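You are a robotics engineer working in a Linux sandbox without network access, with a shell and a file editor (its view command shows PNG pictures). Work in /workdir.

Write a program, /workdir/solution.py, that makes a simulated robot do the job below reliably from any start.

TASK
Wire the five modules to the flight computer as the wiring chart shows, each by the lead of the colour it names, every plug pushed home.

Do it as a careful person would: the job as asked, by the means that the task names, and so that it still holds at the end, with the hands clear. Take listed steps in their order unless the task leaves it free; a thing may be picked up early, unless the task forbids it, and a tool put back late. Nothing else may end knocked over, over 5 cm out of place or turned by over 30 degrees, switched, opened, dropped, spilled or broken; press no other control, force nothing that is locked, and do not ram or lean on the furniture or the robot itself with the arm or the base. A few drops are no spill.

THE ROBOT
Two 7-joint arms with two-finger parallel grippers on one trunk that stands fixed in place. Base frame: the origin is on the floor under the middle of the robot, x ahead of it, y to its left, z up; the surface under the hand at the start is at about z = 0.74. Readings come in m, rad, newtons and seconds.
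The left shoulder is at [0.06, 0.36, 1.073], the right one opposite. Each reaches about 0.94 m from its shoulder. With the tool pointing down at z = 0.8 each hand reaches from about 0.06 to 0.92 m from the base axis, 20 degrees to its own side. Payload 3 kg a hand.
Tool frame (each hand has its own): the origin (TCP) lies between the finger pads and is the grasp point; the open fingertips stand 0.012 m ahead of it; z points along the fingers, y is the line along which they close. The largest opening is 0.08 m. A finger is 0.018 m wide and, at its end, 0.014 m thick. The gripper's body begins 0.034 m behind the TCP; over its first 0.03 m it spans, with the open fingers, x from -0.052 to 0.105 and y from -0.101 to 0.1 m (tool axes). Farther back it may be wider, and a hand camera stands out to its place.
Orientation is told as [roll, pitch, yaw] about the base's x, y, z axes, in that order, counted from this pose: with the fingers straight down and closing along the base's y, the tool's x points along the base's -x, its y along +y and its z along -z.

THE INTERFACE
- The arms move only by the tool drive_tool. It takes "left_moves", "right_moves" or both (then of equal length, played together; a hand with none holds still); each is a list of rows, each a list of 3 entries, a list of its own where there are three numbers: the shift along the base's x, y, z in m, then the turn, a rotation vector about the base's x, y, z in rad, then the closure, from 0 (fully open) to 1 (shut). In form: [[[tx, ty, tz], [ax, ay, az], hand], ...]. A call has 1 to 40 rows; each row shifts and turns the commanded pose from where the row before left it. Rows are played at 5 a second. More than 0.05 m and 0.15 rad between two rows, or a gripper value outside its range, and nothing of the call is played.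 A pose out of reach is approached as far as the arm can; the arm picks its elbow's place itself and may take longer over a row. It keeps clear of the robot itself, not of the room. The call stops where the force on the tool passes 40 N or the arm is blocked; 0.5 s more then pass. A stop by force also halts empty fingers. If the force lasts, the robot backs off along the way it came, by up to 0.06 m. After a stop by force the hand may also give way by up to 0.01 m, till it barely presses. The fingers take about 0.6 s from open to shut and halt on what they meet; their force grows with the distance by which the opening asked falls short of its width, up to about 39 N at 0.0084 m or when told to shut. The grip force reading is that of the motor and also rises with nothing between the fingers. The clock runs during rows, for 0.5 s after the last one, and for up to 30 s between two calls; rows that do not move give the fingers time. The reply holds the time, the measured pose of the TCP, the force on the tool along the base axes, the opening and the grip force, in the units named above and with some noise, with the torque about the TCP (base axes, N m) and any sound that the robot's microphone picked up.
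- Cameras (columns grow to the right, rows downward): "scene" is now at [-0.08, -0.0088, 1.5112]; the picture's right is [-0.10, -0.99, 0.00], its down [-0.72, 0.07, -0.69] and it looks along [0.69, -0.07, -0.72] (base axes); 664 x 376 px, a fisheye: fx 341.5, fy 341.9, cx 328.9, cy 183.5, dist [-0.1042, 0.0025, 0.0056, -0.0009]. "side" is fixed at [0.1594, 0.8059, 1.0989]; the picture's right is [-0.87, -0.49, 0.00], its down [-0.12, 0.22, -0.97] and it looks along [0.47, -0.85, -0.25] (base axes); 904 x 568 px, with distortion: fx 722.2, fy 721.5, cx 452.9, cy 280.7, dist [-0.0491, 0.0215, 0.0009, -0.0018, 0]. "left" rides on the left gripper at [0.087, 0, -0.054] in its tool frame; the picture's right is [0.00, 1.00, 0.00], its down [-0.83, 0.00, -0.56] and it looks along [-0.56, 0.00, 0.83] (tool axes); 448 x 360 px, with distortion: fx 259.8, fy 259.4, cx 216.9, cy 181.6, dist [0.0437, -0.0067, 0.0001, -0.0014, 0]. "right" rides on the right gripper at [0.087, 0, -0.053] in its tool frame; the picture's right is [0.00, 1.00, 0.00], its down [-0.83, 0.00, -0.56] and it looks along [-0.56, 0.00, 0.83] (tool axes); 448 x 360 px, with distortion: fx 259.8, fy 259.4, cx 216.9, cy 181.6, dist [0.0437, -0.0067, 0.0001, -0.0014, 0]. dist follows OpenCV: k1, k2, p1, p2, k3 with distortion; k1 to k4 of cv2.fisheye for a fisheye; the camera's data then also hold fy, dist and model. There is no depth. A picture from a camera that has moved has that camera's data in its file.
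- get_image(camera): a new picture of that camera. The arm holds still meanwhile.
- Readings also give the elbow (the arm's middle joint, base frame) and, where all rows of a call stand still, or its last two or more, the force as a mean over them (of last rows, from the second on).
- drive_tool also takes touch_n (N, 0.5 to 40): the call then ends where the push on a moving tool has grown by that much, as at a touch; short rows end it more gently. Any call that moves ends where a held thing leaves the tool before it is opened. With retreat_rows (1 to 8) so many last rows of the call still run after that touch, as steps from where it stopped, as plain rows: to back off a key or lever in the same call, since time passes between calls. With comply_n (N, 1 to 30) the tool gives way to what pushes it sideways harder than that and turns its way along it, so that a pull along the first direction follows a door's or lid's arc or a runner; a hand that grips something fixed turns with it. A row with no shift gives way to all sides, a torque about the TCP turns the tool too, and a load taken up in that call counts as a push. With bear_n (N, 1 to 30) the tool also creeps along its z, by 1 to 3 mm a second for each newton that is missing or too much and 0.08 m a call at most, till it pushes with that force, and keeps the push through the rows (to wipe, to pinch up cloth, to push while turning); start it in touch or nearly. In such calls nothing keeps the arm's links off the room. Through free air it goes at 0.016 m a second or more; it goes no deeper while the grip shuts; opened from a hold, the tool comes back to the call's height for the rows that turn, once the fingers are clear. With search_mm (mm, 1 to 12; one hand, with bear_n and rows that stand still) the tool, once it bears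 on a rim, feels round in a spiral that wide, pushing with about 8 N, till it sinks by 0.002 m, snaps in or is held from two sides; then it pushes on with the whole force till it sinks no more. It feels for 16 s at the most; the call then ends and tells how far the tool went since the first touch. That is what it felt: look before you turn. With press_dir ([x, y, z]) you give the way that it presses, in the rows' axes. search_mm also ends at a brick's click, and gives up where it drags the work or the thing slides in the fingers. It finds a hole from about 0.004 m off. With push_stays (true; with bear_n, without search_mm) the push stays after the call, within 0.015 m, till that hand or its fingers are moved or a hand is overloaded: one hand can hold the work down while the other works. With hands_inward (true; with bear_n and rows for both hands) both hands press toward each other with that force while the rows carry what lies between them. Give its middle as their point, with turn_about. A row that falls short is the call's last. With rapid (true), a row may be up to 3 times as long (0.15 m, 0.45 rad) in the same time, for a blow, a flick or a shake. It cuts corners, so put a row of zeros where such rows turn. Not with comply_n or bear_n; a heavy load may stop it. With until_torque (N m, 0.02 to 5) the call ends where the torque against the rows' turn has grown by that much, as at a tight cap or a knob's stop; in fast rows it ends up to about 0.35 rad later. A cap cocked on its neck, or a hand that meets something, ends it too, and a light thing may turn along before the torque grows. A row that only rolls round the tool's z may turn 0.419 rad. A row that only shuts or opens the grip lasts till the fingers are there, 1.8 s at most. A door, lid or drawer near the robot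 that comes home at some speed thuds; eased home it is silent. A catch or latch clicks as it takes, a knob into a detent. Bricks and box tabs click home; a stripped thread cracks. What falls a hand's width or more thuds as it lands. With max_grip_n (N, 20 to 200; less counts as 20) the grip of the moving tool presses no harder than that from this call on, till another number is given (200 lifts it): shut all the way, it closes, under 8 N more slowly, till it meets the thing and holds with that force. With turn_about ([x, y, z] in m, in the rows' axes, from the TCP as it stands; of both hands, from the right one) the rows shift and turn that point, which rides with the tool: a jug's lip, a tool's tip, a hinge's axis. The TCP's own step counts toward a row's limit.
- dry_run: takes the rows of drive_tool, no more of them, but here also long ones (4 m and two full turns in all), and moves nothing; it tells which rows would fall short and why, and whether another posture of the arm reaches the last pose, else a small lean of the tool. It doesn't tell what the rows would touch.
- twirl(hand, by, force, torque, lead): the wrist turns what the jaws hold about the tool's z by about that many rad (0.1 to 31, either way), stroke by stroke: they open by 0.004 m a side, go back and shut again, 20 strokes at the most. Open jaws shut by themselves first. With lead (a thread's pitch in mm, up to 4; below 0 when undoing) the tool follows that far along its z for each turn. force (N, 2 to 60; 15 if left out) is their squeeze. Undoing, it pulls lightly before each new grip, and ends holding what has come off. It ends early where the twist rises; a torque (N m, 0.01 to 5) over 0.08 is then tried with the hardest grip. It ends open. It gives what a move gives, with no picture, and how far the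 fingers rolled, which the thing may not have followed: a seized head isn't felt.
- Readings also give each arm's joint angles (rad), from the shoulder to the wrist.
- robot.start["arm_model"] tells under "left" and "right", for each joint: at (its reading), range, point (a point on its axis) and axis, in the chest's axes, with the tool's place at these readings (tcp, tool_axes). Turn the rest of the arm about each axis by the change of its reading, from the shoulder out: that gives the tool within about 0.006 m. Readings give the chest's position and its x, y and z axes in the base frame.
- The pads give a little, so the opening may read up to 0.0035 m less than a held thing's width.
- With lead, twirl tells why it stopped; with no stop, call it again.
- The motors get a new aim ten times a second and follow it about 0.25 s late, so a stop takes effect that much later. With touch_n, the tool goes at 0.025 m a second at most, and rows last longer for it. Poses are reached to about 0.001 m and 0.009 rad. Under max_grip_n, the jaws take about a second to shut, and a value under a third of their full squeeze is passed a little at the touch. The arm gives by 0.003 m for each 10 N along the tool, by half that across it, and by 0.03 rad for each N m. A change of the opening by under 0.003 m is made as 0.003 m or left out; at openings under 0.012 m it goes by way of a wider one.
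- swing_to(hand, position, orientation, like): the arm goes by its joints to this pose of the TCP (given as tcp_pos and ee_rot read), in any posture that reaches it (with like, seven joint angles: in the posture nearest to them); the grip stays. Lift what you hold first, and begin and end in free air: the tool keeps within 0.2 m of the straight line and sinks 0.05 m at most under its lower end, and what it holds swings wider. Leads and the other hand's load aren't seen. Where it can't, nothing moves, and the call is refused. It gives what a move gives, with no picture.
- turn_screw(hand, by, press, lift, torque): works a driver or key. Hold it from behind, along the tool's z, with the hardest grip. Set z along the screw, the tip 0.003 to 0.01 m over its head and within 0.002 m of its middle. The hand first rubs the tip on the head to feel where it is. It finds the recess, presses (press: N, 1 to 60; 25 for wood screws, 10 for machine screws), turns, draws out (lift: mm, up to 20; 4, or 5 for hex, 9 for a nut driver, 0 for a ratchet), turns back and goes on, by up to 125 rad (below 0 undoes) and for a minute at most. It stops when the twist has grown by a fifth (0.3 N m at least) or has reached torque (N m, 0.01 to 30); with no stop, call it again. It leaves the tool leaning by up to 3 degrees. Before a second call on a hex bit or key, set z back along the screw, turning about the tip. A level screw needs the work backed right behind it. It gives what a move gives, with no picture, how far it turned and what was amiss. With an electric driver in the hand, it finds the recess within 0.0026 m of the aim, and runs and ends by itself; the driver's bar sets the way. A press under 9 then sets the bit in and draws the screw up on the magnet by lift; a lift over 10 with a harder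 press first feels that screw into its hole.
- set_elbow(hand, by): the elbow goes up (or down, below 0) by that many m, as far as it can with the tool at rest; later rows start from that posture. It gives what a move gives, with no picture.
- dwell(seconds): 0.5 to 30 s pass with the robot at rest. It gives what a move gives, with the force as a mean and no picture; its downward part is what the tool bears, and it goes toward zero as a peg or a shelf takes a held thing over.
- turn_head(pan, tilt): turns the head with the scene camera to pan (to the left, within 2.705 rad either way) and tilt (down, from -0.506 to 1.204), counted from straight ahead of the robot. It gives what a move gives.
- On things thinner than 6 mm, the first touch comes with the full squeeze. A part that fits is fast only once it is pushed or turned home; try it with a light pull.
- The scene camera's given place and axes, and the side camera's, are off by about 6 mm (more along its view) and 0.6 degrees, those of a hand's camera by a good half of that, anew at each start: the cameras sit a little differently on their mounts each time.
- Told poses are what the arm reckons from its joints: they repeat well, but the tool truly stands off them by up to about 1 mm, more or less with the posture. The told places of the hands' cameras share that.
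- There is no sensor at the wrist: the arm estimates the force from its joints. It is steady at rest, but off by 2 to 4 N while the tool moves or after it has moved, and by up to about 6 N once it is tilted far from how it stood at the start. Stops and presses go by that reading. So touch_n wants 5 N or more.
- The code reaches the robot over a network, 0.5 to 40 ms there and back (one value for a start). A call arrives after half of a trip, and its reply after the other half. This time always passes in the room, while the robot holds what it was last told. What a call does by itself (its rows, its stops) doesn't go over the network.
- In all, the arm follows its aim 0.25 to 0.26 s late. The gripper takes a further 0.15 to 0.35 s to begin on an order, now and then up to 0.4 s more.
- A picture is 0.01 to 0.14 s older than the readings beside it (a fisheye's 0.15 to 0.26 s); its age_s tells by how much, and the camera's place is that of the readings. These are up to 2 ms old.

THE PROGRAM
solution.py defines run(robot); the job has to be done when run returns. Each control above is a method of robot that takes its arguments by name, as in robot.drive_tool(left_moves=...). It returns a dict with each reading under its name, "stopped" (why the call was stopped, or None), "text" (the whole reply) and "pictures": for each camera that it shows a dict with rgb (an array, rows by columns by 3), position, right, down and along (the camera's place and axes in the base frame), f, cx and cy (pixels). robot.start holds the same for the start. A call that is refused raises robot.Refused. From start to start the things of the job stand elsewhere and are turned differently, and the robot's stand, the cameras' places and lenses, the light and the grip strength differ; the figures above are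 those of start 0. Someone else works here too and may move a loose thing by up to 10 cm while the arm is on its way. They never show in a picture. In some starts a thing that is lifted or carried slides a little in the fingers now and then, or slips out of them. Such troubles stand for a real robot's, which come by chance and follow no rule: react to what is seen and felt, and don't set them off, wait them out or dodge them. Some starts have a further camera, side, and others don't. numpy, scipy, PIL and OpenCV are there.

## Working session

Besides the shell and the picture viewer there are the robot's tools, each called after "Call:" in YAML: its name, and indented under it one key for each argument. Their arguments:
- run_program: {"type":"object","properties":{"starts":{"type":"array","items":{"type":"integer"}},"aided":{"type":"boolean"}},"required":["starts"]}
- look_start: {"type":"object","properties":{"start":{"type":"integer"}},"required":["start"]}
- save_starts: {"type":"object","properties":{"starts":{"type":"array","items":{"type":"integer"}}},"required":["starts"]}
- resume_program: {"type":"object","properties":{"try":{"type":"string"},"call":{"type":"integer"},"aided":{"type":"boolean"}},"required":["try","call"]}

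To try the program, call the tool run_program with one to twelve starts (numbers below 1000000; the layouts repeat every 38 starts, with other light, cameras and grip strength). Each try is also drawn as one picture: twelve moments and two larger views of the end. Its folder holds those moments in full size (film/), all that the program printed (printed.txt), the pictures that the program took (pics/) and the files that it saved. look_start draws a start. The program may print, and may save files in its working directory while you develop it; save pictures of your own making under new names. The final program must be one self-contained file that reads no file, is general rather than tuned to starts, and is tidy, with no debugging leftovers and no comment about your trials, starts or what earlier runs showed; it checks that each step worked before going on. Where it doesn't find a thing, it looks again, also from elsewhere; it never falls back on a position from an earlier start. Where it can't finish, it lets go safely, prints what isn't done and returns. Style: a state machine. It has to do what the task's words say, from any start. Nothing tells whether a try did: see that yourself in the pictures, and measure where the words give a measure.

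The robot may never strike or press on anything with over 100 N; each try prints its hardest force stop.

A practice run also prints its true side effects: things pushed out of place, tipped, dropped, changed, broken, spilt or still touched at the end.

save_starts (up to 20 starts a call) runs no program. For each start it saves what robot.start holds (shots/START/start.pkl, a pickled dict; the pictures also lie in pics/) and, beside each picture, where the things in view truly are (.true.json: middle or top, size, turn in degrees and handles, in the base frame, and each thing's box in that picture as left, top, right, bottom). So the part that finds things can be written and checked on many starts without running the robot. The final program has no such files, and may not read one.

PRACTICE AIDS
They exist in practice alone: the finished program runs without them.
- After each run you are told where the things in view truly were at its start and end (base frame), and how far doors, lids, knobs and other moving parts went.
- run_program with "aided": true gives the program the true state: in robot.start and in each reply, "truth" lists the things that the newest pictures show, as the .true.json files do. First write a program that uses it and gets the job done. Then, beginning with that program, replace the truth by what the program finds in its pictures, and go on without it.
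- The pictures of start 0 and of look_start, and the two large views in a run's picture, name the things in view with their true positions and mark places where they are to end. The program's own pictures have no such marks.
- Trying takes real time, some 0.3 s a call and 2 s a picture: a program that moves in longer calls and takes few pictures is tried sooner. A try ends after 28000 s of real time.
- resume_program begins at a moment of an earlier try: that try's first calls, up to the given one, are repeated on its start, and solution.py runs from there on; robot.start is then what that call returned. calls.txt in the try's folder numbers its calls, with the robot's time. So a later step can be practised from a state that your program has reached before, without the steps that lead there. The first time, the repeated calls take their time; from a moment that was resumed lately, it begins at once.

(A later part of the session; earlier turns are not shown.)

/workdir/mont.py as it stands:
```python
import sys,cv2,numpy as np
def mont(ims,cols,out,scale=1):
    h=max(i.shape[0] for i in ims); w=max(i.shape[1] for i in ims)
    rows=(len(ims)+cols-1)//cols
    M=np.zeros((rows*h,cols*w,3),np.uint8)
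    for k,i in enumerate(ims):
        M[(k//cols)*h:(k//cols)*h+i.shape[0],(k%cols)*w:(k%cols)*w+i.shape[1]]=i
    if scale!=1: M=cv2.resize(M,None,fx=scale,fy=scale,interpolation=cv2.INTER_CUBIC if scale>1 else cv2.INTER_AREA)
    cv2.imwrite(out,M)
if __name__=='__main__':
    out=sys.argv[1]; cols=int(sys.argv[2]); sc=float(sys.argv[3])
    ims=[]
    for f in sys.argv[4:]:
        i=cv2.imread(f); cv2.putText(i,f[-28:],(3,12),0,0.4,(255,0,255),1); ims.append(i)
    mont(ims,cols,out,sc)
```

View /workdir/v/a.png

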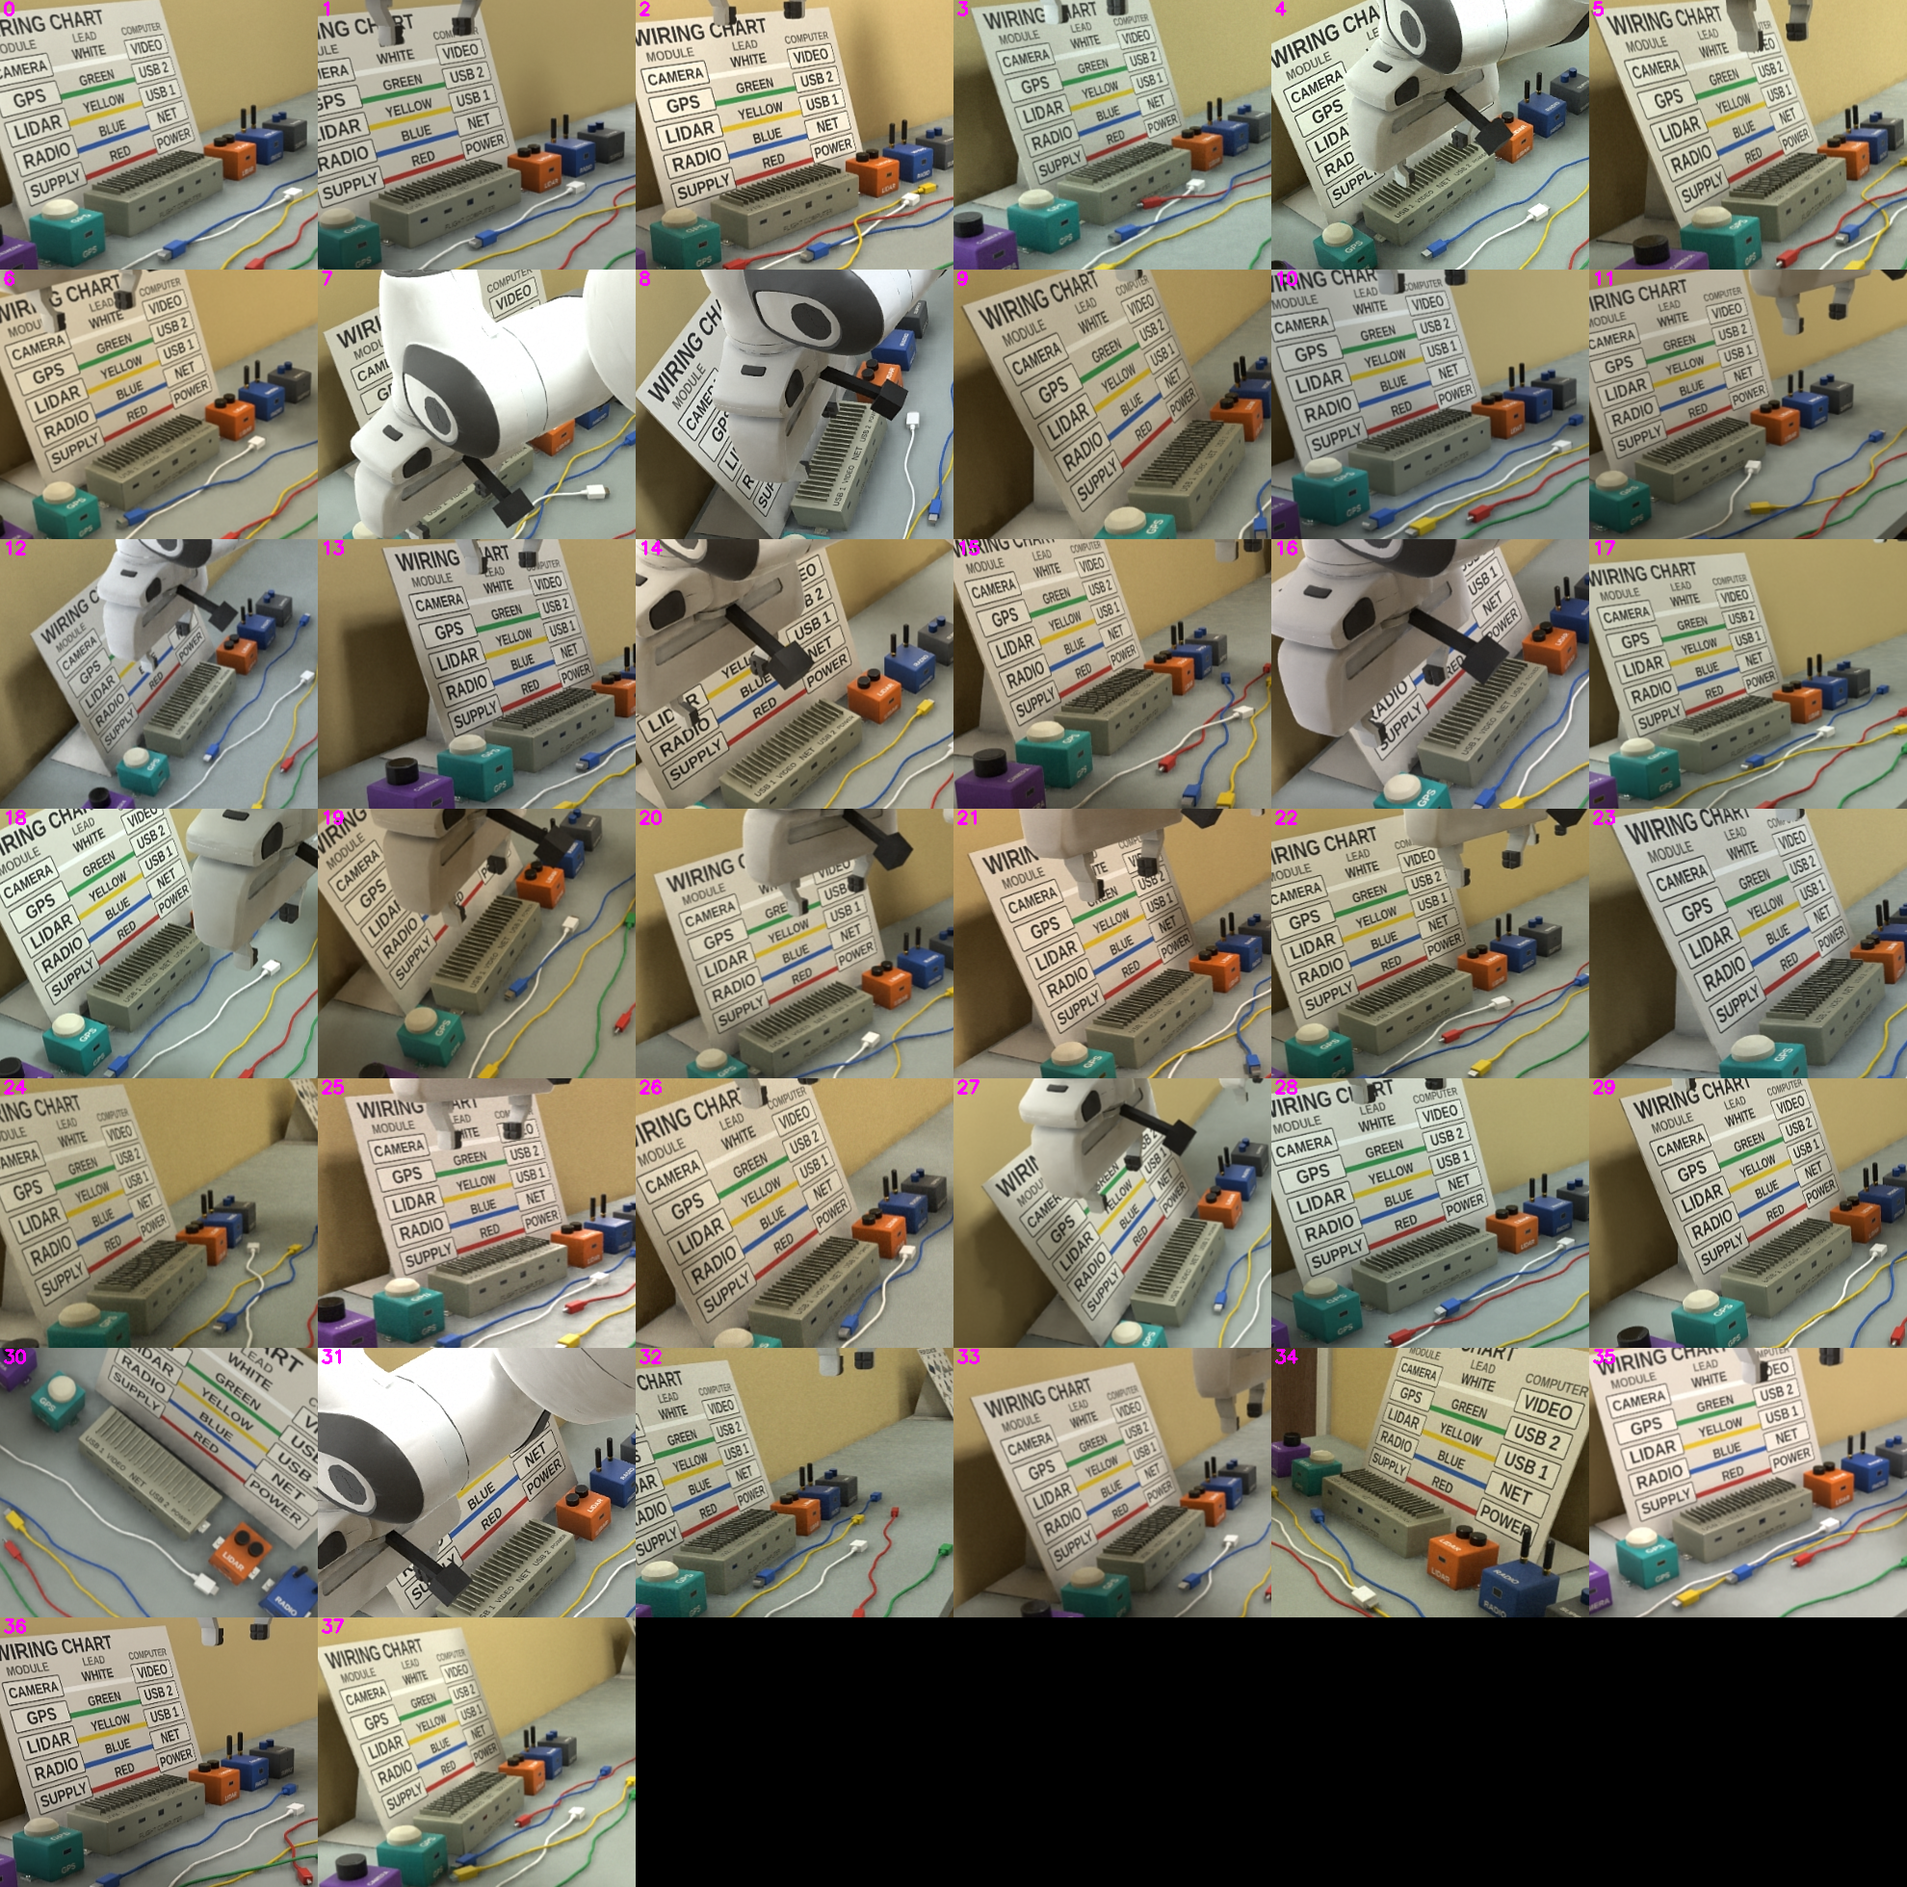

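```bash
cd /workdir; cat > c2.py <<'E'
import json,glob
names=set()
for s in range(38):
    th={}
    for f in glob.glob(f'shots/{s}/pics/*.true.json'):
        d=json.load(open(f))
        for t in d['things']:
            names.add(t['name'])
            if 'plug' in t['name']: th[(t['name'],tuple(t['centre']))]=t
    print(s,' | '.join(f"{k[0][0]} {k[1][0]:.2f},{k[1][1]:+.2f},{int(round(k[1][2]*1000))} {t['yaw']:.0f}"+('' if t.get('tilt')==90 else f" t{t.get('tilt')}") for k,t in sorted(th.items())))
print(names)
E
python3 c2.py
```

```text
0 b 0.65,-0.32,747 179 | b 0.65,+0.16,747 -1 | g 0.49,-0.20,746 177 | g 0.52,+0.28,746 -3 | r 0.54,+0.16,746 3 | r 0.56,-0.32,746 -177 | w 0.62,-0.09,746 176 | w 0.70,+0.38,746 -10 | y 0.57,+0.23,746 6 | y 0.62,-0.25,746 -174
1 b 0.67,-0.36,747 179 | b 0.67,+0.12,747 -1 | g 0.48,-0.15,746 177 | g 0.51,+0.33,746 -3 | r 0.54,+0.23,746 8 | r 0.62,-0.24,746 178 | w 0.68,+0.36,746 2 | w 0.70,-0.12,746 -178 | y 0.58,-0.21,746 172 | y 0.64,+0.26,746 -8
2 b 0.55,-0.32,747 180 | b 0.60,+0.15,747 -1 | g 0.45,-0.12,746 179 | g 0.46,+0.36,746 -1 | r 0.57,-0.21,746 167 | r 0.65,+0.26,746 -2 | w 0.63,-0.09,746 -167 | w 0.64,+0.38,746 -6 | y 0.54,+0.30,746 2 | y 0.64,-0.16,746 173
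3 b 0.66,-0.36,747 173 | b 0.68,+0.12,747 -14 | g 0.49,+0.32,746 3 | g 0.52,-0.16,746 -177 | r 0.57,-0.45,746 165 | r 0.72,+0.01,747 -31 t88 | w 0.66,+0.39,746 4 | w 0.70,-0.09,746 -172 | y 0.57,-0.25,746 168 | y 0.64,+0.22,746 -1
4 b 0.63,-0.36,747 173 | b 0.69,+0.12,747 -7 | g 0.49,-0.06,746 173 | g 0.55,+0.42,746 -8 | r 0.46,+0.14,746 25 | r 0.52,-0.33,746 180 | w 0.62,-0.04,746 172 | w 0.69,+0.43,746 -8 | y 0.54,+0.23,746 9 | y 0.61,-0.24,746 -171
5 b 0.54,-0.36,747 171 | b 0.61,+0.12,748 -6 | g 0.47,-0.06,746 171 | g 0.55,+0.42,746 -9 | r 0.58,-0.27,746 175 | r 0.65,+0.20,746 -6 | w 0.54,-0.09,746 164 | w 0.61,+0.38,746 -2 | y 0.56,+0.22,746 -3 | y 0.64,-0.24,746 163
6 b 0.60,-0.32,747 168 | b 0.71,+0.16,747 -14 | g 0.50,+0.37,746 0 | g 0.50,-0.11,746 -180 | r 0.52,-0.35,746 175 | r 0.56,+0.12,747 -4 t89 | w 0.68,+0.35,746 2 | w 0.70,-0.13,746 -177 | y 0.54,+0.25,746 5 | y 0.58,-0.23,746 -175
7 b 0.55,+0.26,747 16 | b 0.61,-0.21,747 174 | g 0.45,-0.13,746 175 | g 0.49,+0.35,746 -5 | r 0.47,-0.25,746 178 | r 0.51,+0.23,746 -6 | w 0.57,-0.06,747 142 t86 | w 0.58,+0.40,746 -1 | y 0.55,+0.16,746 42 t89 | y 0.65,-0.29,746 -176
8 b 0.56,+0.09,747 3 | b 0.58,-0.39,747 178 | g 0.42,-0.18,746 164 | g 0.52,+0.28,746 -11 | r 0.43,+0.21,746 1 | r 0.48,-0.27,746 172 | w 0.55,+0.38,746 12 | w 0.64,-0.09,746 -168 | y 0.53,-0.27,746 171 | y 0.60,+0.21,748 -11
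9 b 0.49,-0.33,747 174 | b 0.55,+0.14,747 17 | g 0.41,-0.22,746 178 | g 0.43,+0.26,746 -2 | r 0.40,-0.01,746 47 | r 0.55,-0.45,746 -177 | w 0.55,-0.13,746 170 | w 0.58,+0.35,746 -7 | y 0.48,+0.27,746 4 | y 0.52,-0.21,746 -175 t89
10 b 0.73,-0.31,747 178 | b 0.74,+0.17,747 -2 | g 0.56,-0.26,746 170 | g 0.64,+0.22,746 -10 | r 0.60,-0.38,746 174 | r 0.65,+0.10,746 -6 | w 0.68,-0.17,746 174 | w 0.73,+0.31,746 -6 | y 0.66,-0.32,746 176 | y 0.69,+0.16,746 -4
11 b 0.66,-0.20,747 177 | b 0.68,+0.27,747 -20 | g 0.53,-0.21,746 173 | g 0.59,+0.27,746 -7 | r 0.57,-0.22,746 165 | r 0.61,+0.24,747 -28 t89 | w 0.76,+0.49,746 -13 | w 0.77,+0.04,746 -156 | y 0.64,-0.31,746 172 | y 0.67,+0.14,746 -45
12 b 0.64,+0.07,747 1 | b 0.65,-0.42,747 -179 | g 0.45,-0.18,746 176 | g 0.48,+0.30,746 -4 | r 0.44,-0.43,746 173 | r 0.50,+0.05,746 -7 | w 0.56,-0.21,746 169 | w 0.65,+0.26,746 -11 | y 0.50,+0.17,746 7 | y 0.56,-0.31,746 -173
13 b 0.56,-0.44,747 178 | b 0.58,+0.04,747 -1 | g 0.39,-0.33,746 178 | g 0.41,+0.15,746 -2 | r 0.42,+0.09,746 12 | r 0.52,-0.38,746 -170 | w 0.55,-0.12,746 169 | w 0.58,+0.36,746 -1 | y 0.47,-0.27,748 34 | y 0.53,+0.20,748 -74
14 b 0.58,-0.23,747 177 | b 0.60,+0.25,747 -3 | g 0.45,-0.19,746 175 | g 0.49,+0.29,746 -5 | r 0.50,+0.15,746 6 | r 0.55,-0.32,746 -174 | w 0.55,-0.10,746 171 | w 0.58,+0.38,746 -1 | y 0.64,+0.33,746 2 | y 0.65,-0.15,746 -178
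15 b 0.64,+0.15,747 6 | b 0.74,-0.33,747 -160 | g 0.53,+0.21,746 1 | g 0.54,-0.27,746 -179 | r 0.69,-0.41,746 -179 | r 0.70,+0.07,746 -2 | w 0.66,-0.15,747 156 | w 0.79,+0.32,746 -14 | y 0.60,+0.15,746 7 | y 0.66,-0.33,746 -173
16 b 0.64,-0.37,747 178 | b 0.66,+0.12,747 -2 | g 0.53,+0.21,746 4 | g 0.58,-0.26,746 -175 | r 0.45,-0.32,746 177 | r 0.48,+0.17,746 -3 | w 0.61,+0.25,746 6 | w 0.64,-0.23,750 -174 t93 | y 0.55,-0.35,746 179 | y 0.62,+0.12,750 -32 t89
17 b 0.69,+0.14,747 2 | b 0.71,-0.34,747 -177 | g 0.50,+0.45,746 2 | g 0.52,-0.03,746 -178 | r 0.58,+0.27,746 2 | r 0.60,-0.21,746 172 | w 0.63,+0.44,746 8 | w 0.67,-0.04,746 -179 | y 0.57,-0.11,746 163 | y 0.69,+0.34,746 7
18 b 0.75,+0.17,747 0 | b 0.76,-0.31,747 -180 | g 0.53,+0.22,746 2 | g 0.55,-0.26,746 -178 | r 0.56,-0.37,746 178 | r 0.58,+0.11,746 -2 | w 0.67,-0.14,746 171 | w 0.75,+0.33,746 -9 | y 0.62,+0.19,746 2 | y 0.64,-0.29,746 -178
19 b 0.66,-0.49,747 169 | b 0.76,-0.02,748 -14 | g 0.59,+0.24,746 1 | g 0.64,-0.24,746 -172 | r 0.57,-0.00,746 -9 | r 0.63,-0.48,746 -174 | w 0.74,-0.19,746 179 | w 0.75,+0.29,746 -2 | y 0.65,-0.33,746 171 | y 0.72,+0.15,746 -9
20 b 0.51,-0.20,747 176 | b 0.62,+0.27,747 -9 | g 0.40,-0.05,746 178 | g 0.47,+0.42,746 -8 | r 0.41,+0.17,746 0 | r 0.44,-0.31,746 -176 | w 0.54,+0.50,746 7 | w 0.59,+0.03,746 -167 | y 0.49,+0.25,746 0 | y 0.59,-0.20,746 168
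21 b 0.49,+0.14,747 34 | b 0.59,-0.32,747 179 | g 0.40,-0.07,746 175 | g 0.43,+0.41,746 -4 | r 0.41,-0.28,746 174 | r 0.46,+0.19,746 -6 | w 0.56,-0.13,747 170 t89 | w 0.57,+0.35,746 4 | y 0.51,-0.21,746 170 | y 0.61,+0.26,746 -4
22 b 0.62,-0.20,747 174 | b 0.69,+0.28,747 -11 | g 0.51,-0.08,746 175 | g 0.55,+0.40,746 -5 | r 0.65,-0.38,746 -178 | r 0.68,+0.10,746 -10 | w 0.66,+0.43,746 0 | w 0.69,-0.04,746 159 | y 0.59,+0.15,746 1 | y 0.60,-0.33,746 -179
23 b 0.55,+0.20,747 2 | b 0.56,-0.28,747 -178 | g 0.38,-0.20,746 175 | g 0.42,+0.28,746 -5 | r 0.43,-0.23,746 173 | r 0.49,+0.25,746 -7 | w 0.51,-0.14,746 176 | w 0.54,+0.34,746 -4 | y 0.58,+0.30,746 3 | y 0.60,-0.17,746 -177
24 b 0.60,-0.32,747 172 | b 0.65,+0.16,748 -11 | g 0.50,-0.12,746 179 | g 0.51,+0.36,746 -1 | r 0.54,-0.20,746 179 | r 0.54,+0.28,746 -1 | w 0.59,+0.30,746 16 | w 0.70,-0.17,746 -168 | y 0.62,-0.17,746 167 | y 0.70,+0.30,746 -11
25 b 0.59,+0.29,747 2 | b 0.60,-0.20,747 -178 | g 0.41,-0.10,746 179 | g 0.41,+0.38,746 -1 | r 0.46,-0.38,746 174 | r 0.54,+0.09,746 -8 | w 0.55,+0.45,746 3 | w 0.58,-0.03,746 -177 | y 0.47,+0.19,746 4 | y 0.51,-0.28,746 -175
26 b 0.66,-0.35,747 179 | b 0.66,+0.13,747 6 | g 0.43,-0.14,748 175 | g 0.44,+0.34,746 1 | r 0.43,-0.28,746 173 | r 0.49,+0.20,746 -7 | w 0.62,+0.38,746 5 | w 0.67,-0.10,747 -172 | y 0.48,+0.30,746 9 | y 0.56,-0.18,746 -171
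27 b 0.53,-0.39,747 178 | b 0.59,+0.08,747 7 | g 0.41,-0.18,746 172 | g 0.48,+0.30,746 -8 | r 0.42,-0.25,746 171 | r 0.49,+0.23,746 -9 | w 0.52,-0.08,746 177 | w 0.55,+0.40,746 -3 | y 0.56,+0.22,746 3 | y 0.57,-0.26,746 -179
28 b 0.65,-0.39,747 168 | b 0.67,+0.09,751 3 t92 | g 0.50,-0.11,746 175 | g 0.54,+0.37,746 -7 | r 0.63,-0.29,746 174 | r 0.67,+0.19,747 -6 t89 | w 0.66,+0.28,746 1 | w 0.69,-0.20,746 -176 | y 0.56,+0.22,746 -6 | y 0.57,-0.26,746 -173
29 b 0.54,+0.17,747 11 | b 0.64,-0.31,747 -168 | g 0.46,-0.23,746 177 | g 0.49,+0.25,746 -3 | r 0.50,+0.07,746 11 | r 0.59,-0.40,746 -171 | w 0.60,+0.33,746 5 | w 0.65,-0.15,746 -174 | y 0.57,-0.29,748 168 t88 | y 0.64,+0.19,746 -9
30 b 0.63,+0.25,747 5 | b 0.67,-0.23,747 -175 | g 0.54,-0.09,746 175 | g 0.58,+0.39,746 -5 | r 0.53,-0.37,746 173 | r 0.59,+0.11,746 -7 | w 0.70,+0.33,746 6 | w 0.75,-0.14,746 -174 | y 0.63,+0.14,746 -5 | y 0.64,-0.34,746 -179
31 b 0.47,+0.18,747 8 | b 0.56,-0.29,747 -179 | g 0.40,+0.31,746 1 | g 0.41,-0.17,746 -179 | r 0.43,+0.22,746 7 | r 0.49,-0.26,746 -173 | w 0.51,-0.14,747 153 t89 | w 0.52,+0.33,746 9 | y 0.58,-0.22,746 179 | y 0.59,+0.26,746 -1
32 b 0.75,-0.30,747 179 | b 0.76,+0.19,747 -1 | g 0.54,-0.01,746 175 | g 0.58,+0.47,746 -5 | r 0.59,+0.28,746 11 | r 0.68,-0.20,746 -169 | w 0.68,+0.02,746 177 | w 0.70,+0.50,746 -3 | y 0.73,-0.13,746 179 | y 0.74,+0.35,746 -1
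33 b 0.51,-0.32,747 172 | b 0.58,+0.16,747 -11 | g 0.42,-0.05,746 179 | g 0.43,+0.43,746 -1 | r 0.43,-0.32,746 177 | r 0.46,+0.16,746 -3 | w 0.54,+0.47,746 5 | w 0.58,-0.01,746 -175 | y 0.47,+0.27,746 5 | y 0.53,-0.21,746 -171 t89
34 b 0.64,-0.33,747 177 | b 0.70,+0.15,747 -15 | g 0.49,+0.01,746 177 | g 0.52,+0.49,746 -3 | r 0.59,-0.25,746 179 | r 0.60,+0.23,746 -1 | w 0.61,-0.10,750 178 t92 | w 0.63,+0.38,746 -2 | y 0.61,-0.19,746 172 | y 0.69,+0.29,746 -10
35 b 0.72,+0.09,748 3 | b 0.74,-0.40,747 -177 | g 0.57,-0.12,746 173 | g 0.63,+0.36,746 -7 | r 0.69,-0.01,746 2 | r 0.73,-0.48,746 -174 | w 0.74,+0.36,746 0 | w 0.74,-0.12,746 -178 | y 0.68,-0.29,746 -175 | y 0.72,+0.18,746 4
36 b 0.67,+0.28,747 1 | b 0.68,-0.21,747 -179 | g 0.47,+0.04,747 142 t86 | g 0.64,+0.48,746 -14 | r 0.47,+0.12,746 45 | r 0.56,-0.33,746 -175 | w 0.58,+0.37,747 11 t89 | w 0.61,-0.11,746 180 | y 0.50,-0.16,746 172 | y 0.57,+0.32,746 -8
37 b 0.65,-0.24,747 177 | b 0.72,+0.23,747 -12 | g 0.56,-0.12,746 178 | g 0.57,+0.36,746 0 | r 0.61,-0.40,746 172 | r 0.70,+0.06,747 -12 t88 | w 0.63,+0.01,746 178 | w 0.65,+0.49,746 -2 | y 0.58,-0.19,746 179 | y 0.70,+0.26,746 -34
{'white plug', 'yellow plug', 'green plug', 'green lead', 'blue plug', 'yellow lead', 'red plug', 'blue lead', 'red lead', 'wiring chart', 'white lead'}
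```

```bash
cd /workdir; grep -l "wiring chart" shots/*/pics/*.true.json | head -3; python3 - <<'E'
import json,glob
for s in range(38):
    for f in glob.glob(f'/workdir/shots/{s}/pics/*.true.json'):
        d=json.load(open(f))
        t=[t for t in d['things'] if t['name']=='wiring chart']
        if t: print(s,t[0]); break
E
cat > lib0.py <<'E'
import numpy as np, json
from scipy.spatial.transform import Rotation as Rot
R0=np.diag([-1.,1,-1])
def rot_of(rpy): return Rot.from_euler('xyz',rpy).as_matrix()@R0
class Arm:
    def __init__(s,robot):
        s.r=robot; s.last=robot.start
        s.pos={h:np.array(robot.start[h+'_tcp_pos']) for h in('left','right')}
        s.R={h:rot_of(robot.start[h+'_ee_rot']) for h in('left','right')}
        s.g={h:1-robot.start[h+'_opening']/0.08 for h in('left','right')}
        s.g={h:min(1,max(0,v)) for h,v in s.g.items()}
    def go(s,h,p=None,rpy=None,g=None,step=0.04,n=None,**kw):
        p=s.pos[h] if p is None else np.array(p,float)
        R=s.R[h] if rpy is None else rot_of(rpy)
        g=s.g[h] if g is None else g
        d=p-s.pos[h]; w=Rot.from_matrix(R@s.R[h].T).as_rotvec()
        n=n or int(max(1,np.ceil(np.linalg.norm(d)/step),np.ceil(np.linalg.norm(w)/0.14)))
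        rows=[[(d/n).tolist(),(w/n).tolist(),g] for _ in range(n)]
        o=s.r.drive_tool(**{h+'_moves':rows},**kw)
        s.pos[h]=p; s.R[h]=R; s.g[h]=g; s.last=o
        if o['stopped']:
            s.pos[h]=np.array(o[h+'_tcp_pos']); s.R[h]=rot_of(o[h+'_ee_rot'])
        print(h,'t',o['time_s'],'goal',np.round(p,4),'at',o[h+'_tcp_pos'],o[h+'_ee_rot'],'F',o[h+'_contact_force'],'op',o[h+'_opening'],o[h+'_grasp_force'],'stop',o['stopped'],list(o.get('pictures',{})))
        return o
E
cat lib0.py > solution.py; cat >> solution.py <<'E'
def run(robot):
    a=Arm(robot)
    print(json.dumps(robot.start.get('truth'))[:3000])
    o=a.go('right',[0.5,-0.45,1.0]); print(o['text']); print(o.keys())
    for y in (0.32,0.22,0.1,0.02):
        a.go('left',[0.66,y,0.83],[0,-0.35,0])
        o=robot.get_image(camera='left')
    print(o['text'])
    a.go('left',[0.5,0.45,1.0],[0,0,0])
    for y in (-0.03,-0.15,-0.25,-0.33):
        a.go('right',[0.66,y,0.83],[0,-0.35,0])
        o=robot.get_image(camera='right')
    a.go('right',[0.62,-0.32,0.80],[0,0,0]); robot.get_image(camera='right')
    a.go('right',[0.62,-0.25,0.78],[0,0,0]); robot.get_image(camera='right')
    a.go('right',[0.62,-0.1,0.78],[0,0,0]); robot.get_image(camera='right')
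    robot.get_image(camera='side')
E
```

```text
shots/1/pics/000_left.true.json
shots/1/pics/000_right.true.json
shots/1/pics/000_scene.true.json
1 {'name': 'wiring chart', 'centre': [0.913, 0.052, 0.885], 'size': [0.42, 0.136, 0.29], 'yaw': -90.0, 'tilt': 0, 'foot_top_z': [0.74, 1.03], 'box': [150, 122, 421, 367]}
2 {'name': 'wiring chart', 'centre': [0.851, 0.04, 0.885], 'size': [0.42, 0.136, 0.29], 'yaw': -90.0, 'tilt': 0, 'foot_top_z': [0.74, 1.03], 'box': [209, 105, 466, 339]}
3 {'name': 'wiring chart', 'centre': [0.905, -0.09, 0.885], 'size': [0.42, 0.136, 0.29], 'yaw': -89.0, 'tilt': 0, 'foot_top_z': [0.74, 1.03], 'box': [171, 97, 398, 326]}
4 {'name': 'wiring chart', 'centre': [0.899, -0.011, 0.885], 'size': [0.42, 0.136, 0.29], 'yaw': -90.0, 'tilt': 0, 'foot_top_z': [0.74, 1.03], 'box': [193, 17, 454, 261]}
5 {'name': 'wiring chart', 'centre': [0.851, -0.01, 0.885], 'size': [0.42, 0.136, 0.29], 'yaw': -90.0, 'tilt': 0, 'foot_top_z': [0.74, 1.03], 'box': [90, 98, 328, 362]}
7 {'name': 'wiring chart', 'centre': [0.849, -0.015, 0.885], 'size': [0.42, 0.136, 0.29], 'yaw': -90.0, 'tilt': 0, 'foot_top_z': [0.74, 1.03], 'box': [245, 9, 479, 262]}
8 {'name': 'wiring chart', 'centre': [0.852, -0.02, 0.885], 'size': [0.42, 0.136, 0.29], 'yaw': -89.0, 'tilt': 0, 'foot_top_z': [0.74, 1.03], 'box': [73, 66, 308, 329]}
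9 {'name': 'wiring chart', 'centre': [0.804, 0.0, 0.885], 'size': [0.42, 0.136, 0.29], 'yaw': -91.0, 'tilt': 0, 'foot_top_z': [0.74, 1.03], 'box': [41, 72, 302, 391]}
12 {'name': 'wiring chart', 'centre': [0.851, -0.018, 0.885], 'size': [0.42, 0.136, 0.29], 'yaw': -89.0, 'tilt': 0, 'foot_top_z': [0.74, 1.03], 'box': [172, 125, 365, 340]}
13 {'name': 'wiring chart', 'centre': [0.799, -0.067, 0.885], 'size': [0.42, 0.136, 0.29], 'yaw': -89.0, 'tilt': 0, 'foot_top_z': [0.74, 1.03], 'box': [169, 114, 398, 358]}
14 {'name': 'wiring chart', 'centre': [0.855, 0.056, 0.885], 'size': [0.42, 0.136, 0.29], 'yaw': -92.0, 'tilt': 0, 'foot_top_z': [0.74, 1.03], 'box': [116, 51, 417, 334]}
16 {'name': 'wiring chart', 'centre': [0.851, -0.06, 0.885], 'size': [0.42, 0.136, 0.29], 'yaw': -90.0, 'tilt': 0, 'foot_top_z': [0.74, 1.03], 'box': [66, 114, 349, 371]}
17 {'name': 'wiring chart', 'centre': [0.904, 0.02, 0.885], 'size': [0.42, 0.136, 0.29], 'yaw': -88.0, 'tilt': 0, 'foot_top_z': [0.74, 1.03], 'box': [175, 126, 397, 346]}
19 {'name': 'wiring chart', 'centre': [0.959, -0.119, 0.885], 'size': [0.42, 0.136, 0.29], 'yaw': -89.0, 'tilt': 0, 'foot_top_z': [0.74, 1.03], 'box': [105, 73, 349, 335]}
20 {'name': 'wiring chart', 'centre': [0.803, 0.022, 0.885], 'size': [0.42, 0.136, 0.29], 'yaw': -89.0, 'tilt': 0, 'foot_top_z': [0.74, 1.03], 'box': [225, 91, 467, 308]}
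21 {'name': 'wiring chart', 'centre': [0.801, 0.022, 0.885], 'size': [0.42, 0.136, 0.29], 'yaw': -90.0, 'tilt': 0, 'foot_top_z': [0.74, 1.03], 'box': [120, 99, 364, 337]}
22 {'name': 'wiring chart', 'centre': [0.901, 0.04, 0.885], 'size': [0.42, 0.136, 0.29], 'yaw': -90.0, 'tilt': 0, 'foot_top_z': [0.74, 1.03], 'box': [168, 109, 415, 347]}
23 {'name': 'wiring chart', 'centre': [0.801, -0.025, 0.885], 'size': [0.42, 0.136, 0.29], 'yaw': -92.0, 'tilt': 0, 'foot_top_z': [0.74, 1.03], 'box': [43, 88, 304, 385]}
25 {'name': 'wiring chart', 'centre': [0.805, 0.018, 0.885], 'size': [0.42, 0.136, 0.29], 'yaw': -89.0, 'tilt': 0, 'foot_top_z': [0.74, 1.03], 'box': [221, 113, 455, 328]}
26 {'name': 'wiring chart', 'centre': [0.851, 0.041, 0.885], 'size': [0.42, 0.136, 0.29], 'yaw': -91.0, 'tilt': 0, 'foot_top_z': [0.74, 1.03], 'box': [66, 53, 341, 367]}
27 {'name': 'wiring chart', 'centre': [0.804, 0.008, 0.885], 'size': [0.42, 0.136, 0.29], 'yaw': -91.0, 'tilt': 0, 'foot_top_z': [0.74, 1.03], 'box': [107, 97, 335, 346]}
29 {'name': 'wiring chart', 'centre': [0.856, -0.098, 0.885], 'size': [0.42, 0.136, 0.29], 'yaw': -89.0, 'tilt': 0, 'foot_top_z': [0.74, 1.03], 'box': [134, 88, 372, 347]}
31 {'name': 'wiring chart', 'centre': [0.803, 0.02, 0.885], 'size': [0.42, 0.136, 0.29], 'yaw': -88.0, 'tilt': 0, 'foot_top_z': [0.74, 1.03], 'box': [166, 69, 395, 302]}
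33 {'name': 'wiring chart', 'centre': [0.803, 0.048, 0.885], 'size': [0.42, 0.136, 0.29], 'yaw': -91.0, 'tilt': 0, 'foot_top_z': [0.74, 1.03], 'box': [119, 112, 341, 364]}
34 {'name': 'wiring chart', 'centre': [0.905, 0.045, 0.885], 'size': [0.42, 0.136, 0.29], 'yaw': -91.0, 'tilt': 0, 'foot_top_z': [0.74, 1.03], 'box': [548, 84, 815, 352]}
37 {'name': 'wiring chart', 'centre': [0.909, 0.0, 0.885], 'size': [0.42, 0.136, 0.29], 'yaw': -91.0, 'tilt': 0, 'foot_top_z': [0.74, 1.03], 'box': [149, 119, 352, 350]}
```

Call:
run_program:
  starts: [0]
  aided: true

```text
start 0: the program ran to its end; ended at 24 s after 25 calls; force stops 0; side effects: none; picture: runs/003_start0/film.png
truly, at the start (base frame, m): white lead middle [0.659, 0.143, 0.743]; white plug middle [0.702, 0.38, 0.746], turned -10.0 degrees; white plug middle [0.619, -0.094, 0.746], turned 176.0 degrees; green lead middle [0.504, 0.044, 0.743]; green plug middle [0.516, 0.284, 0.746], turned -3.0 degrees; green plug middle [0.491, -0.196, 0.746], turned 177.0 degrees; yellow lead middle [0.593, -0.014, 0.743]; yellow plug middle [0.568, 0.225, 0.746], turned 6.0 degrees; yellow plug middle [0.618, -0.254, 0.746], turned -174.0 degrees; blue lead middle [0.651, -0.078, 0.743]; blue plug middle [0.653, 0.164, 0.747], turned -1.0 degrees; blue plug middle [0.648, -0.321, 0.747], turned 179.0 degrees; red lead middle [0.552, -0.083, 0.743]; red plug middle [0.54, 0.158, 0.746], turned 3.0 degrees; red plug middle [0.564, -0.323, 0.746], turned -177.0 degrees
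truly, at the end (base frame, m): white lead middle [0.659, 0.143, 0.743]; white plug middle [0.702, 0.38, 0.746], turned -10.0 degrees; white plug middle [0.619, -0.094, 0.746], turned 176.0 degrees; green lead middle [0.504, 0.044, 0.743]; green plug middle [0.516, 0.284, 0.746], turned -3.0 degrees; green plug middle [0.491, -0.196, 0.746], turned 177.0 degrees; yellow lead middle [0.593, -0.014, 0.743]; yellow plug middle [0.568, 0.225, 0.746], turned 6.0 degrees; yellow plug middle [0.618, -0.254, 0.746], turned -174.0 degrees; blue lead middle [0.651, -0.078, 0.743]; blue plug middle [0.653, 0.164, 0.747], turned -1.0 degrees; blue plug middle [0.648, -0.321, 0.747], turned 179.0 degrees; red lead middle [0.552, -0.083, 0.743]; red plug middle [0.54, 0.158, 0.746], turned 3.0 degrees; red plug middle [0.564, -0.323, 0.746], turned -177.0 degrees; wiring chart middle [0.909, 0.017, 0.885], turned -89.0 degrees
 0.9998]
right_ee_rot: [0.002, 0.0, 0.0]
right_contact_force: [-0.6, 0.6, 0.1]
right_torque: [0.07, -0.16, 0.02]
right_opening: 0.08
right_grasp_force: 0.0
right_joint angles: [-0.038, -0.201, -0.166, 2.491, -0.042, 0.848, -0.171]
right_elbow: [0.076, -0.3741, 1.3988]
right joints allow a turn about the tool's z of: [2.269, -4.189]
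chest position: [0.0, 0.0, 1.0729]
chest axes: [[1.0, -0.0001, 0.0], [0.0001, 1.0, 0.0001], [0.0, -0.0001, 1.0]]
head pan, tilt: [-0.103, 0.805]
dict_keys(['stopped', 'text', 'time_s', 'left_tcp_pos', 'left_ee_rot', 'left_contact_force', 'left_torque', 'left_opening', 'left_grasp_force', 'left_joint angles', 'left_elbow', 'right_tcp_pos', 'right_ee_rot', 'right_contact_force', 'right_torque', 'right_opening', 'right_grasp_force', 'right_joint angles', 'right_elbow', "right joints allow a turn about the tool's z of", 'chest position', 'chest axes', 'head pan, tilt', 'truth', 'pictures'])
left t 4.2 goal [0.66 0.32 0.83] at [0.6601, 0.3199, 0.8295] [0.0, -0.347, -0.002] F [-1.4, -1.7, -2.2] op 0.08 0.2 stop None []
left t 5.3 goal [0.66 0.22 0.83] at [0.66, 0.2213, 0.8293] [0.001, -0.347, 0.0] F [-1.4, 0.0, 0.0] op 0.08 0.1 stop None []
left t 6.4 goal [0.66 0.1  0.83] at [0.6605, 0.1005, 0.8294] [0.002, -0.349, 0.002] F [-2.3, -1.2, -1.4] op 0.08 0.0 stop None []
left t 8.0 goal [0.66 0.02 0.83] at [0.6609, 0.0218, 0.8291] [0.0, -0.349, 0.0] F [-0.3, -1.7, -0.5] op 0.08 0.2 stop None []
taken
left t 11.9 goal [0.5  0.45 1.  ] at [0.5004, 0.4504, 1.0001] [0.002, 0.0, -0.002] F [0.4, -1.0, -1.9] op 0.08 0.0 stop None []
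right t 15.9 goal [ 0.66 -0.03  0.83] at [0.6602, -0.0304, 0.8298] [0.002, -0.351, 0.002] F [0.2, 2.4, -0.3] op 0.08 0.1 stop None []
right t 17.7 goal [ 0.66 -0.15  0.83] at [0.6605, -0.15, 0.8304] [0.002, -0.351, 0.002] F [0.8, 1.0, -0.9] op 0.08 0.2 stop None []
right t 19.0 goal [ 0.66 -0.25  0.83] at [0.6601, -0.2499, 0.8302] [0.002, -0.351, 0.002] F [-0.3, 0.9, -1.1] op 0.08 0.2 stop None []
right t 20.3 goal [ 0.66 -0.33  0.83] at [0.6599, -0.3298, 0.8294] [0.002, -0.351, 0.002] F [1.2, 1.4, -0.7] op 0.08 0.1 stop None []
right t 22.1 goal [ 0.62 -0.32  0.8 ] at [0.6201, -0.3206, 0.7998] [0.0, 0.0, 0.002] F [-0.2, 0.7, -1.1] op 0.08 0.0 stop None []
right t 23.1 goal [ 0.62 -0.25  0.78] at [0.6204, -0.2509, 0.7797] [-0.003, 0.0, 0.002] F [-0.1, 0.3, 0.7] op 0.08 0.1 stop None []
right t 24.4 goal [ 0.62 -0.1   0.78] at [0.6203, -0.1011, 0.7793] [-0.003, 0.0, 0.002] F [0.5, 1.3, -0.4] op 0.08 0.2 stop None []
```

```bash
cd /workdir; ls runs/003_start0 runs/003_start0/pics; cat runs/003_start0/calls.txt | head -30; head -c 1500 runs/003_start0/printed.txt; python3 mont.py v/a.png 3 1.45 runs/003_start0/pics/*_left.png runs/003_start0/pics/*_right.png
```

```text
runs/003_start0:
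calls.txt
film
film.png
pics
printed.txt
solution.py

runs/003_start0/pics:
000_left.json
000_left.png
000_right.json
000_right.png
000_scene.json
000_scene.png
000_side.json
000_side.png
003_left.json
003_left.png
006_left.json
006_left.png
008_left.json
008_left.png
010_left.json
010_left.png
014_right.json
014_right.png
017_right.json
017_right.png
019_right.json
019_right.png
021_right.json
021_right.png
023_right.json
023_right.png
026_right.json
026_right.png
028_right.json
028_right.png
029_side.json
029_side.png
1 1.9 s drive_tool
2 4.2 s drive_tool
3 4.2 s get_image
4 5.3 s drive_tool
5 5.3 s get_image
6 6.4 s drive_tool
7 6.4 s get_image
8 8.0 s drive_tool
9 8.0 s get_image
10 11.9 s drive_tool
11 15.9 s drive_tool
12 15.9 s get_image
13 17.7 s drive_tool
14 17.7 s get_image
15 19.0 s drive_tool
16 19.0 s get_image
17 20.3 s drive_tool
18 20.3 s get_image
19 22.1 s drive_tool
20 22.1 s get_image
21 23.1 s drive_tool
22 23.1 s get_image
23 24.4 s drive_tool
24 24.4 s get_image
25 24.4 s get_image
[{"name": "white lead", "centre": [0.659, 0.143, 0.743], "corners": [[0.62, -0.072, 0.746], [0.62, -0.072, 0.746], [0.699, 0.359, 0.746], [0.699, 0.359, 0.746]], "top_z": 0.746}, {"name": "white plug", "centre": [0.702, 0.38, 0.746], "size": [0.021, 0.013, 0.047], "yaw": -10.0, "tilt": 90, "foot_top_z": [0.74, 0.753]}, {"name": "white plug", "centre": [0.619, -0.094, 0.746], "size": [0.021, 0.013, 0.047], "yaw": 176.0, "tilt": 90, "foot_top_z": [0.74, 0.753]}, {"name": "green lead", "centre": [0.504, 0.044, 0.743], "corners": [[0.492, -0.175, 0.746], [0.492, -0.175, 0.746], [0.515, 0.263, 0.746], [0.515, 0.263, 0.746]], "top_z": 0.746}, {"name": "green plug", "centre": [0.516, 0.284, 0.746], "size": [0.017, 0.012, 0.047], "yaw": -3.0, "tilt": 90, "foot_top_z": [0.74, 0.752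]}, {"name": "green plug", "centre": [0.491, -0.196, 0.746], "size": [0.017, 0.012, 0.047], "yaw": 177.0, "tilt": 90, "foot_top_z": [0.74, 0.752]}, {"name": "yellow lead", "centre": [0.593, -0.014, 0.743], "corners": [[0.57, 0.203, 0.746], [0.616, -0.232, 0.746], [0.616, -0.232, 0.746], [0.57, 0.203, 0.746]], "top_z": 0.746}, {"name": "yellow plug", "centre": [0.568, 0.225, 0.746], "size": [0.017, 0.012, 0.047], "yaw": 6.0, "tilt": 90, "foot_top_z": [0.74, 0.752]}, {"name": "yellow plug", "centre": [0.618, -0.254, 0.746], "size": [0.017, 0.012, 0.047], "yaw": -174.0, "tilt": 90, "foot_top_z": [0.74, 0.752]}, {"name": "blue lead", "centre": [0.651, -0.078, 0.743], "corners": [[0.653, 0.141, 0.747], [0.649, -0
```

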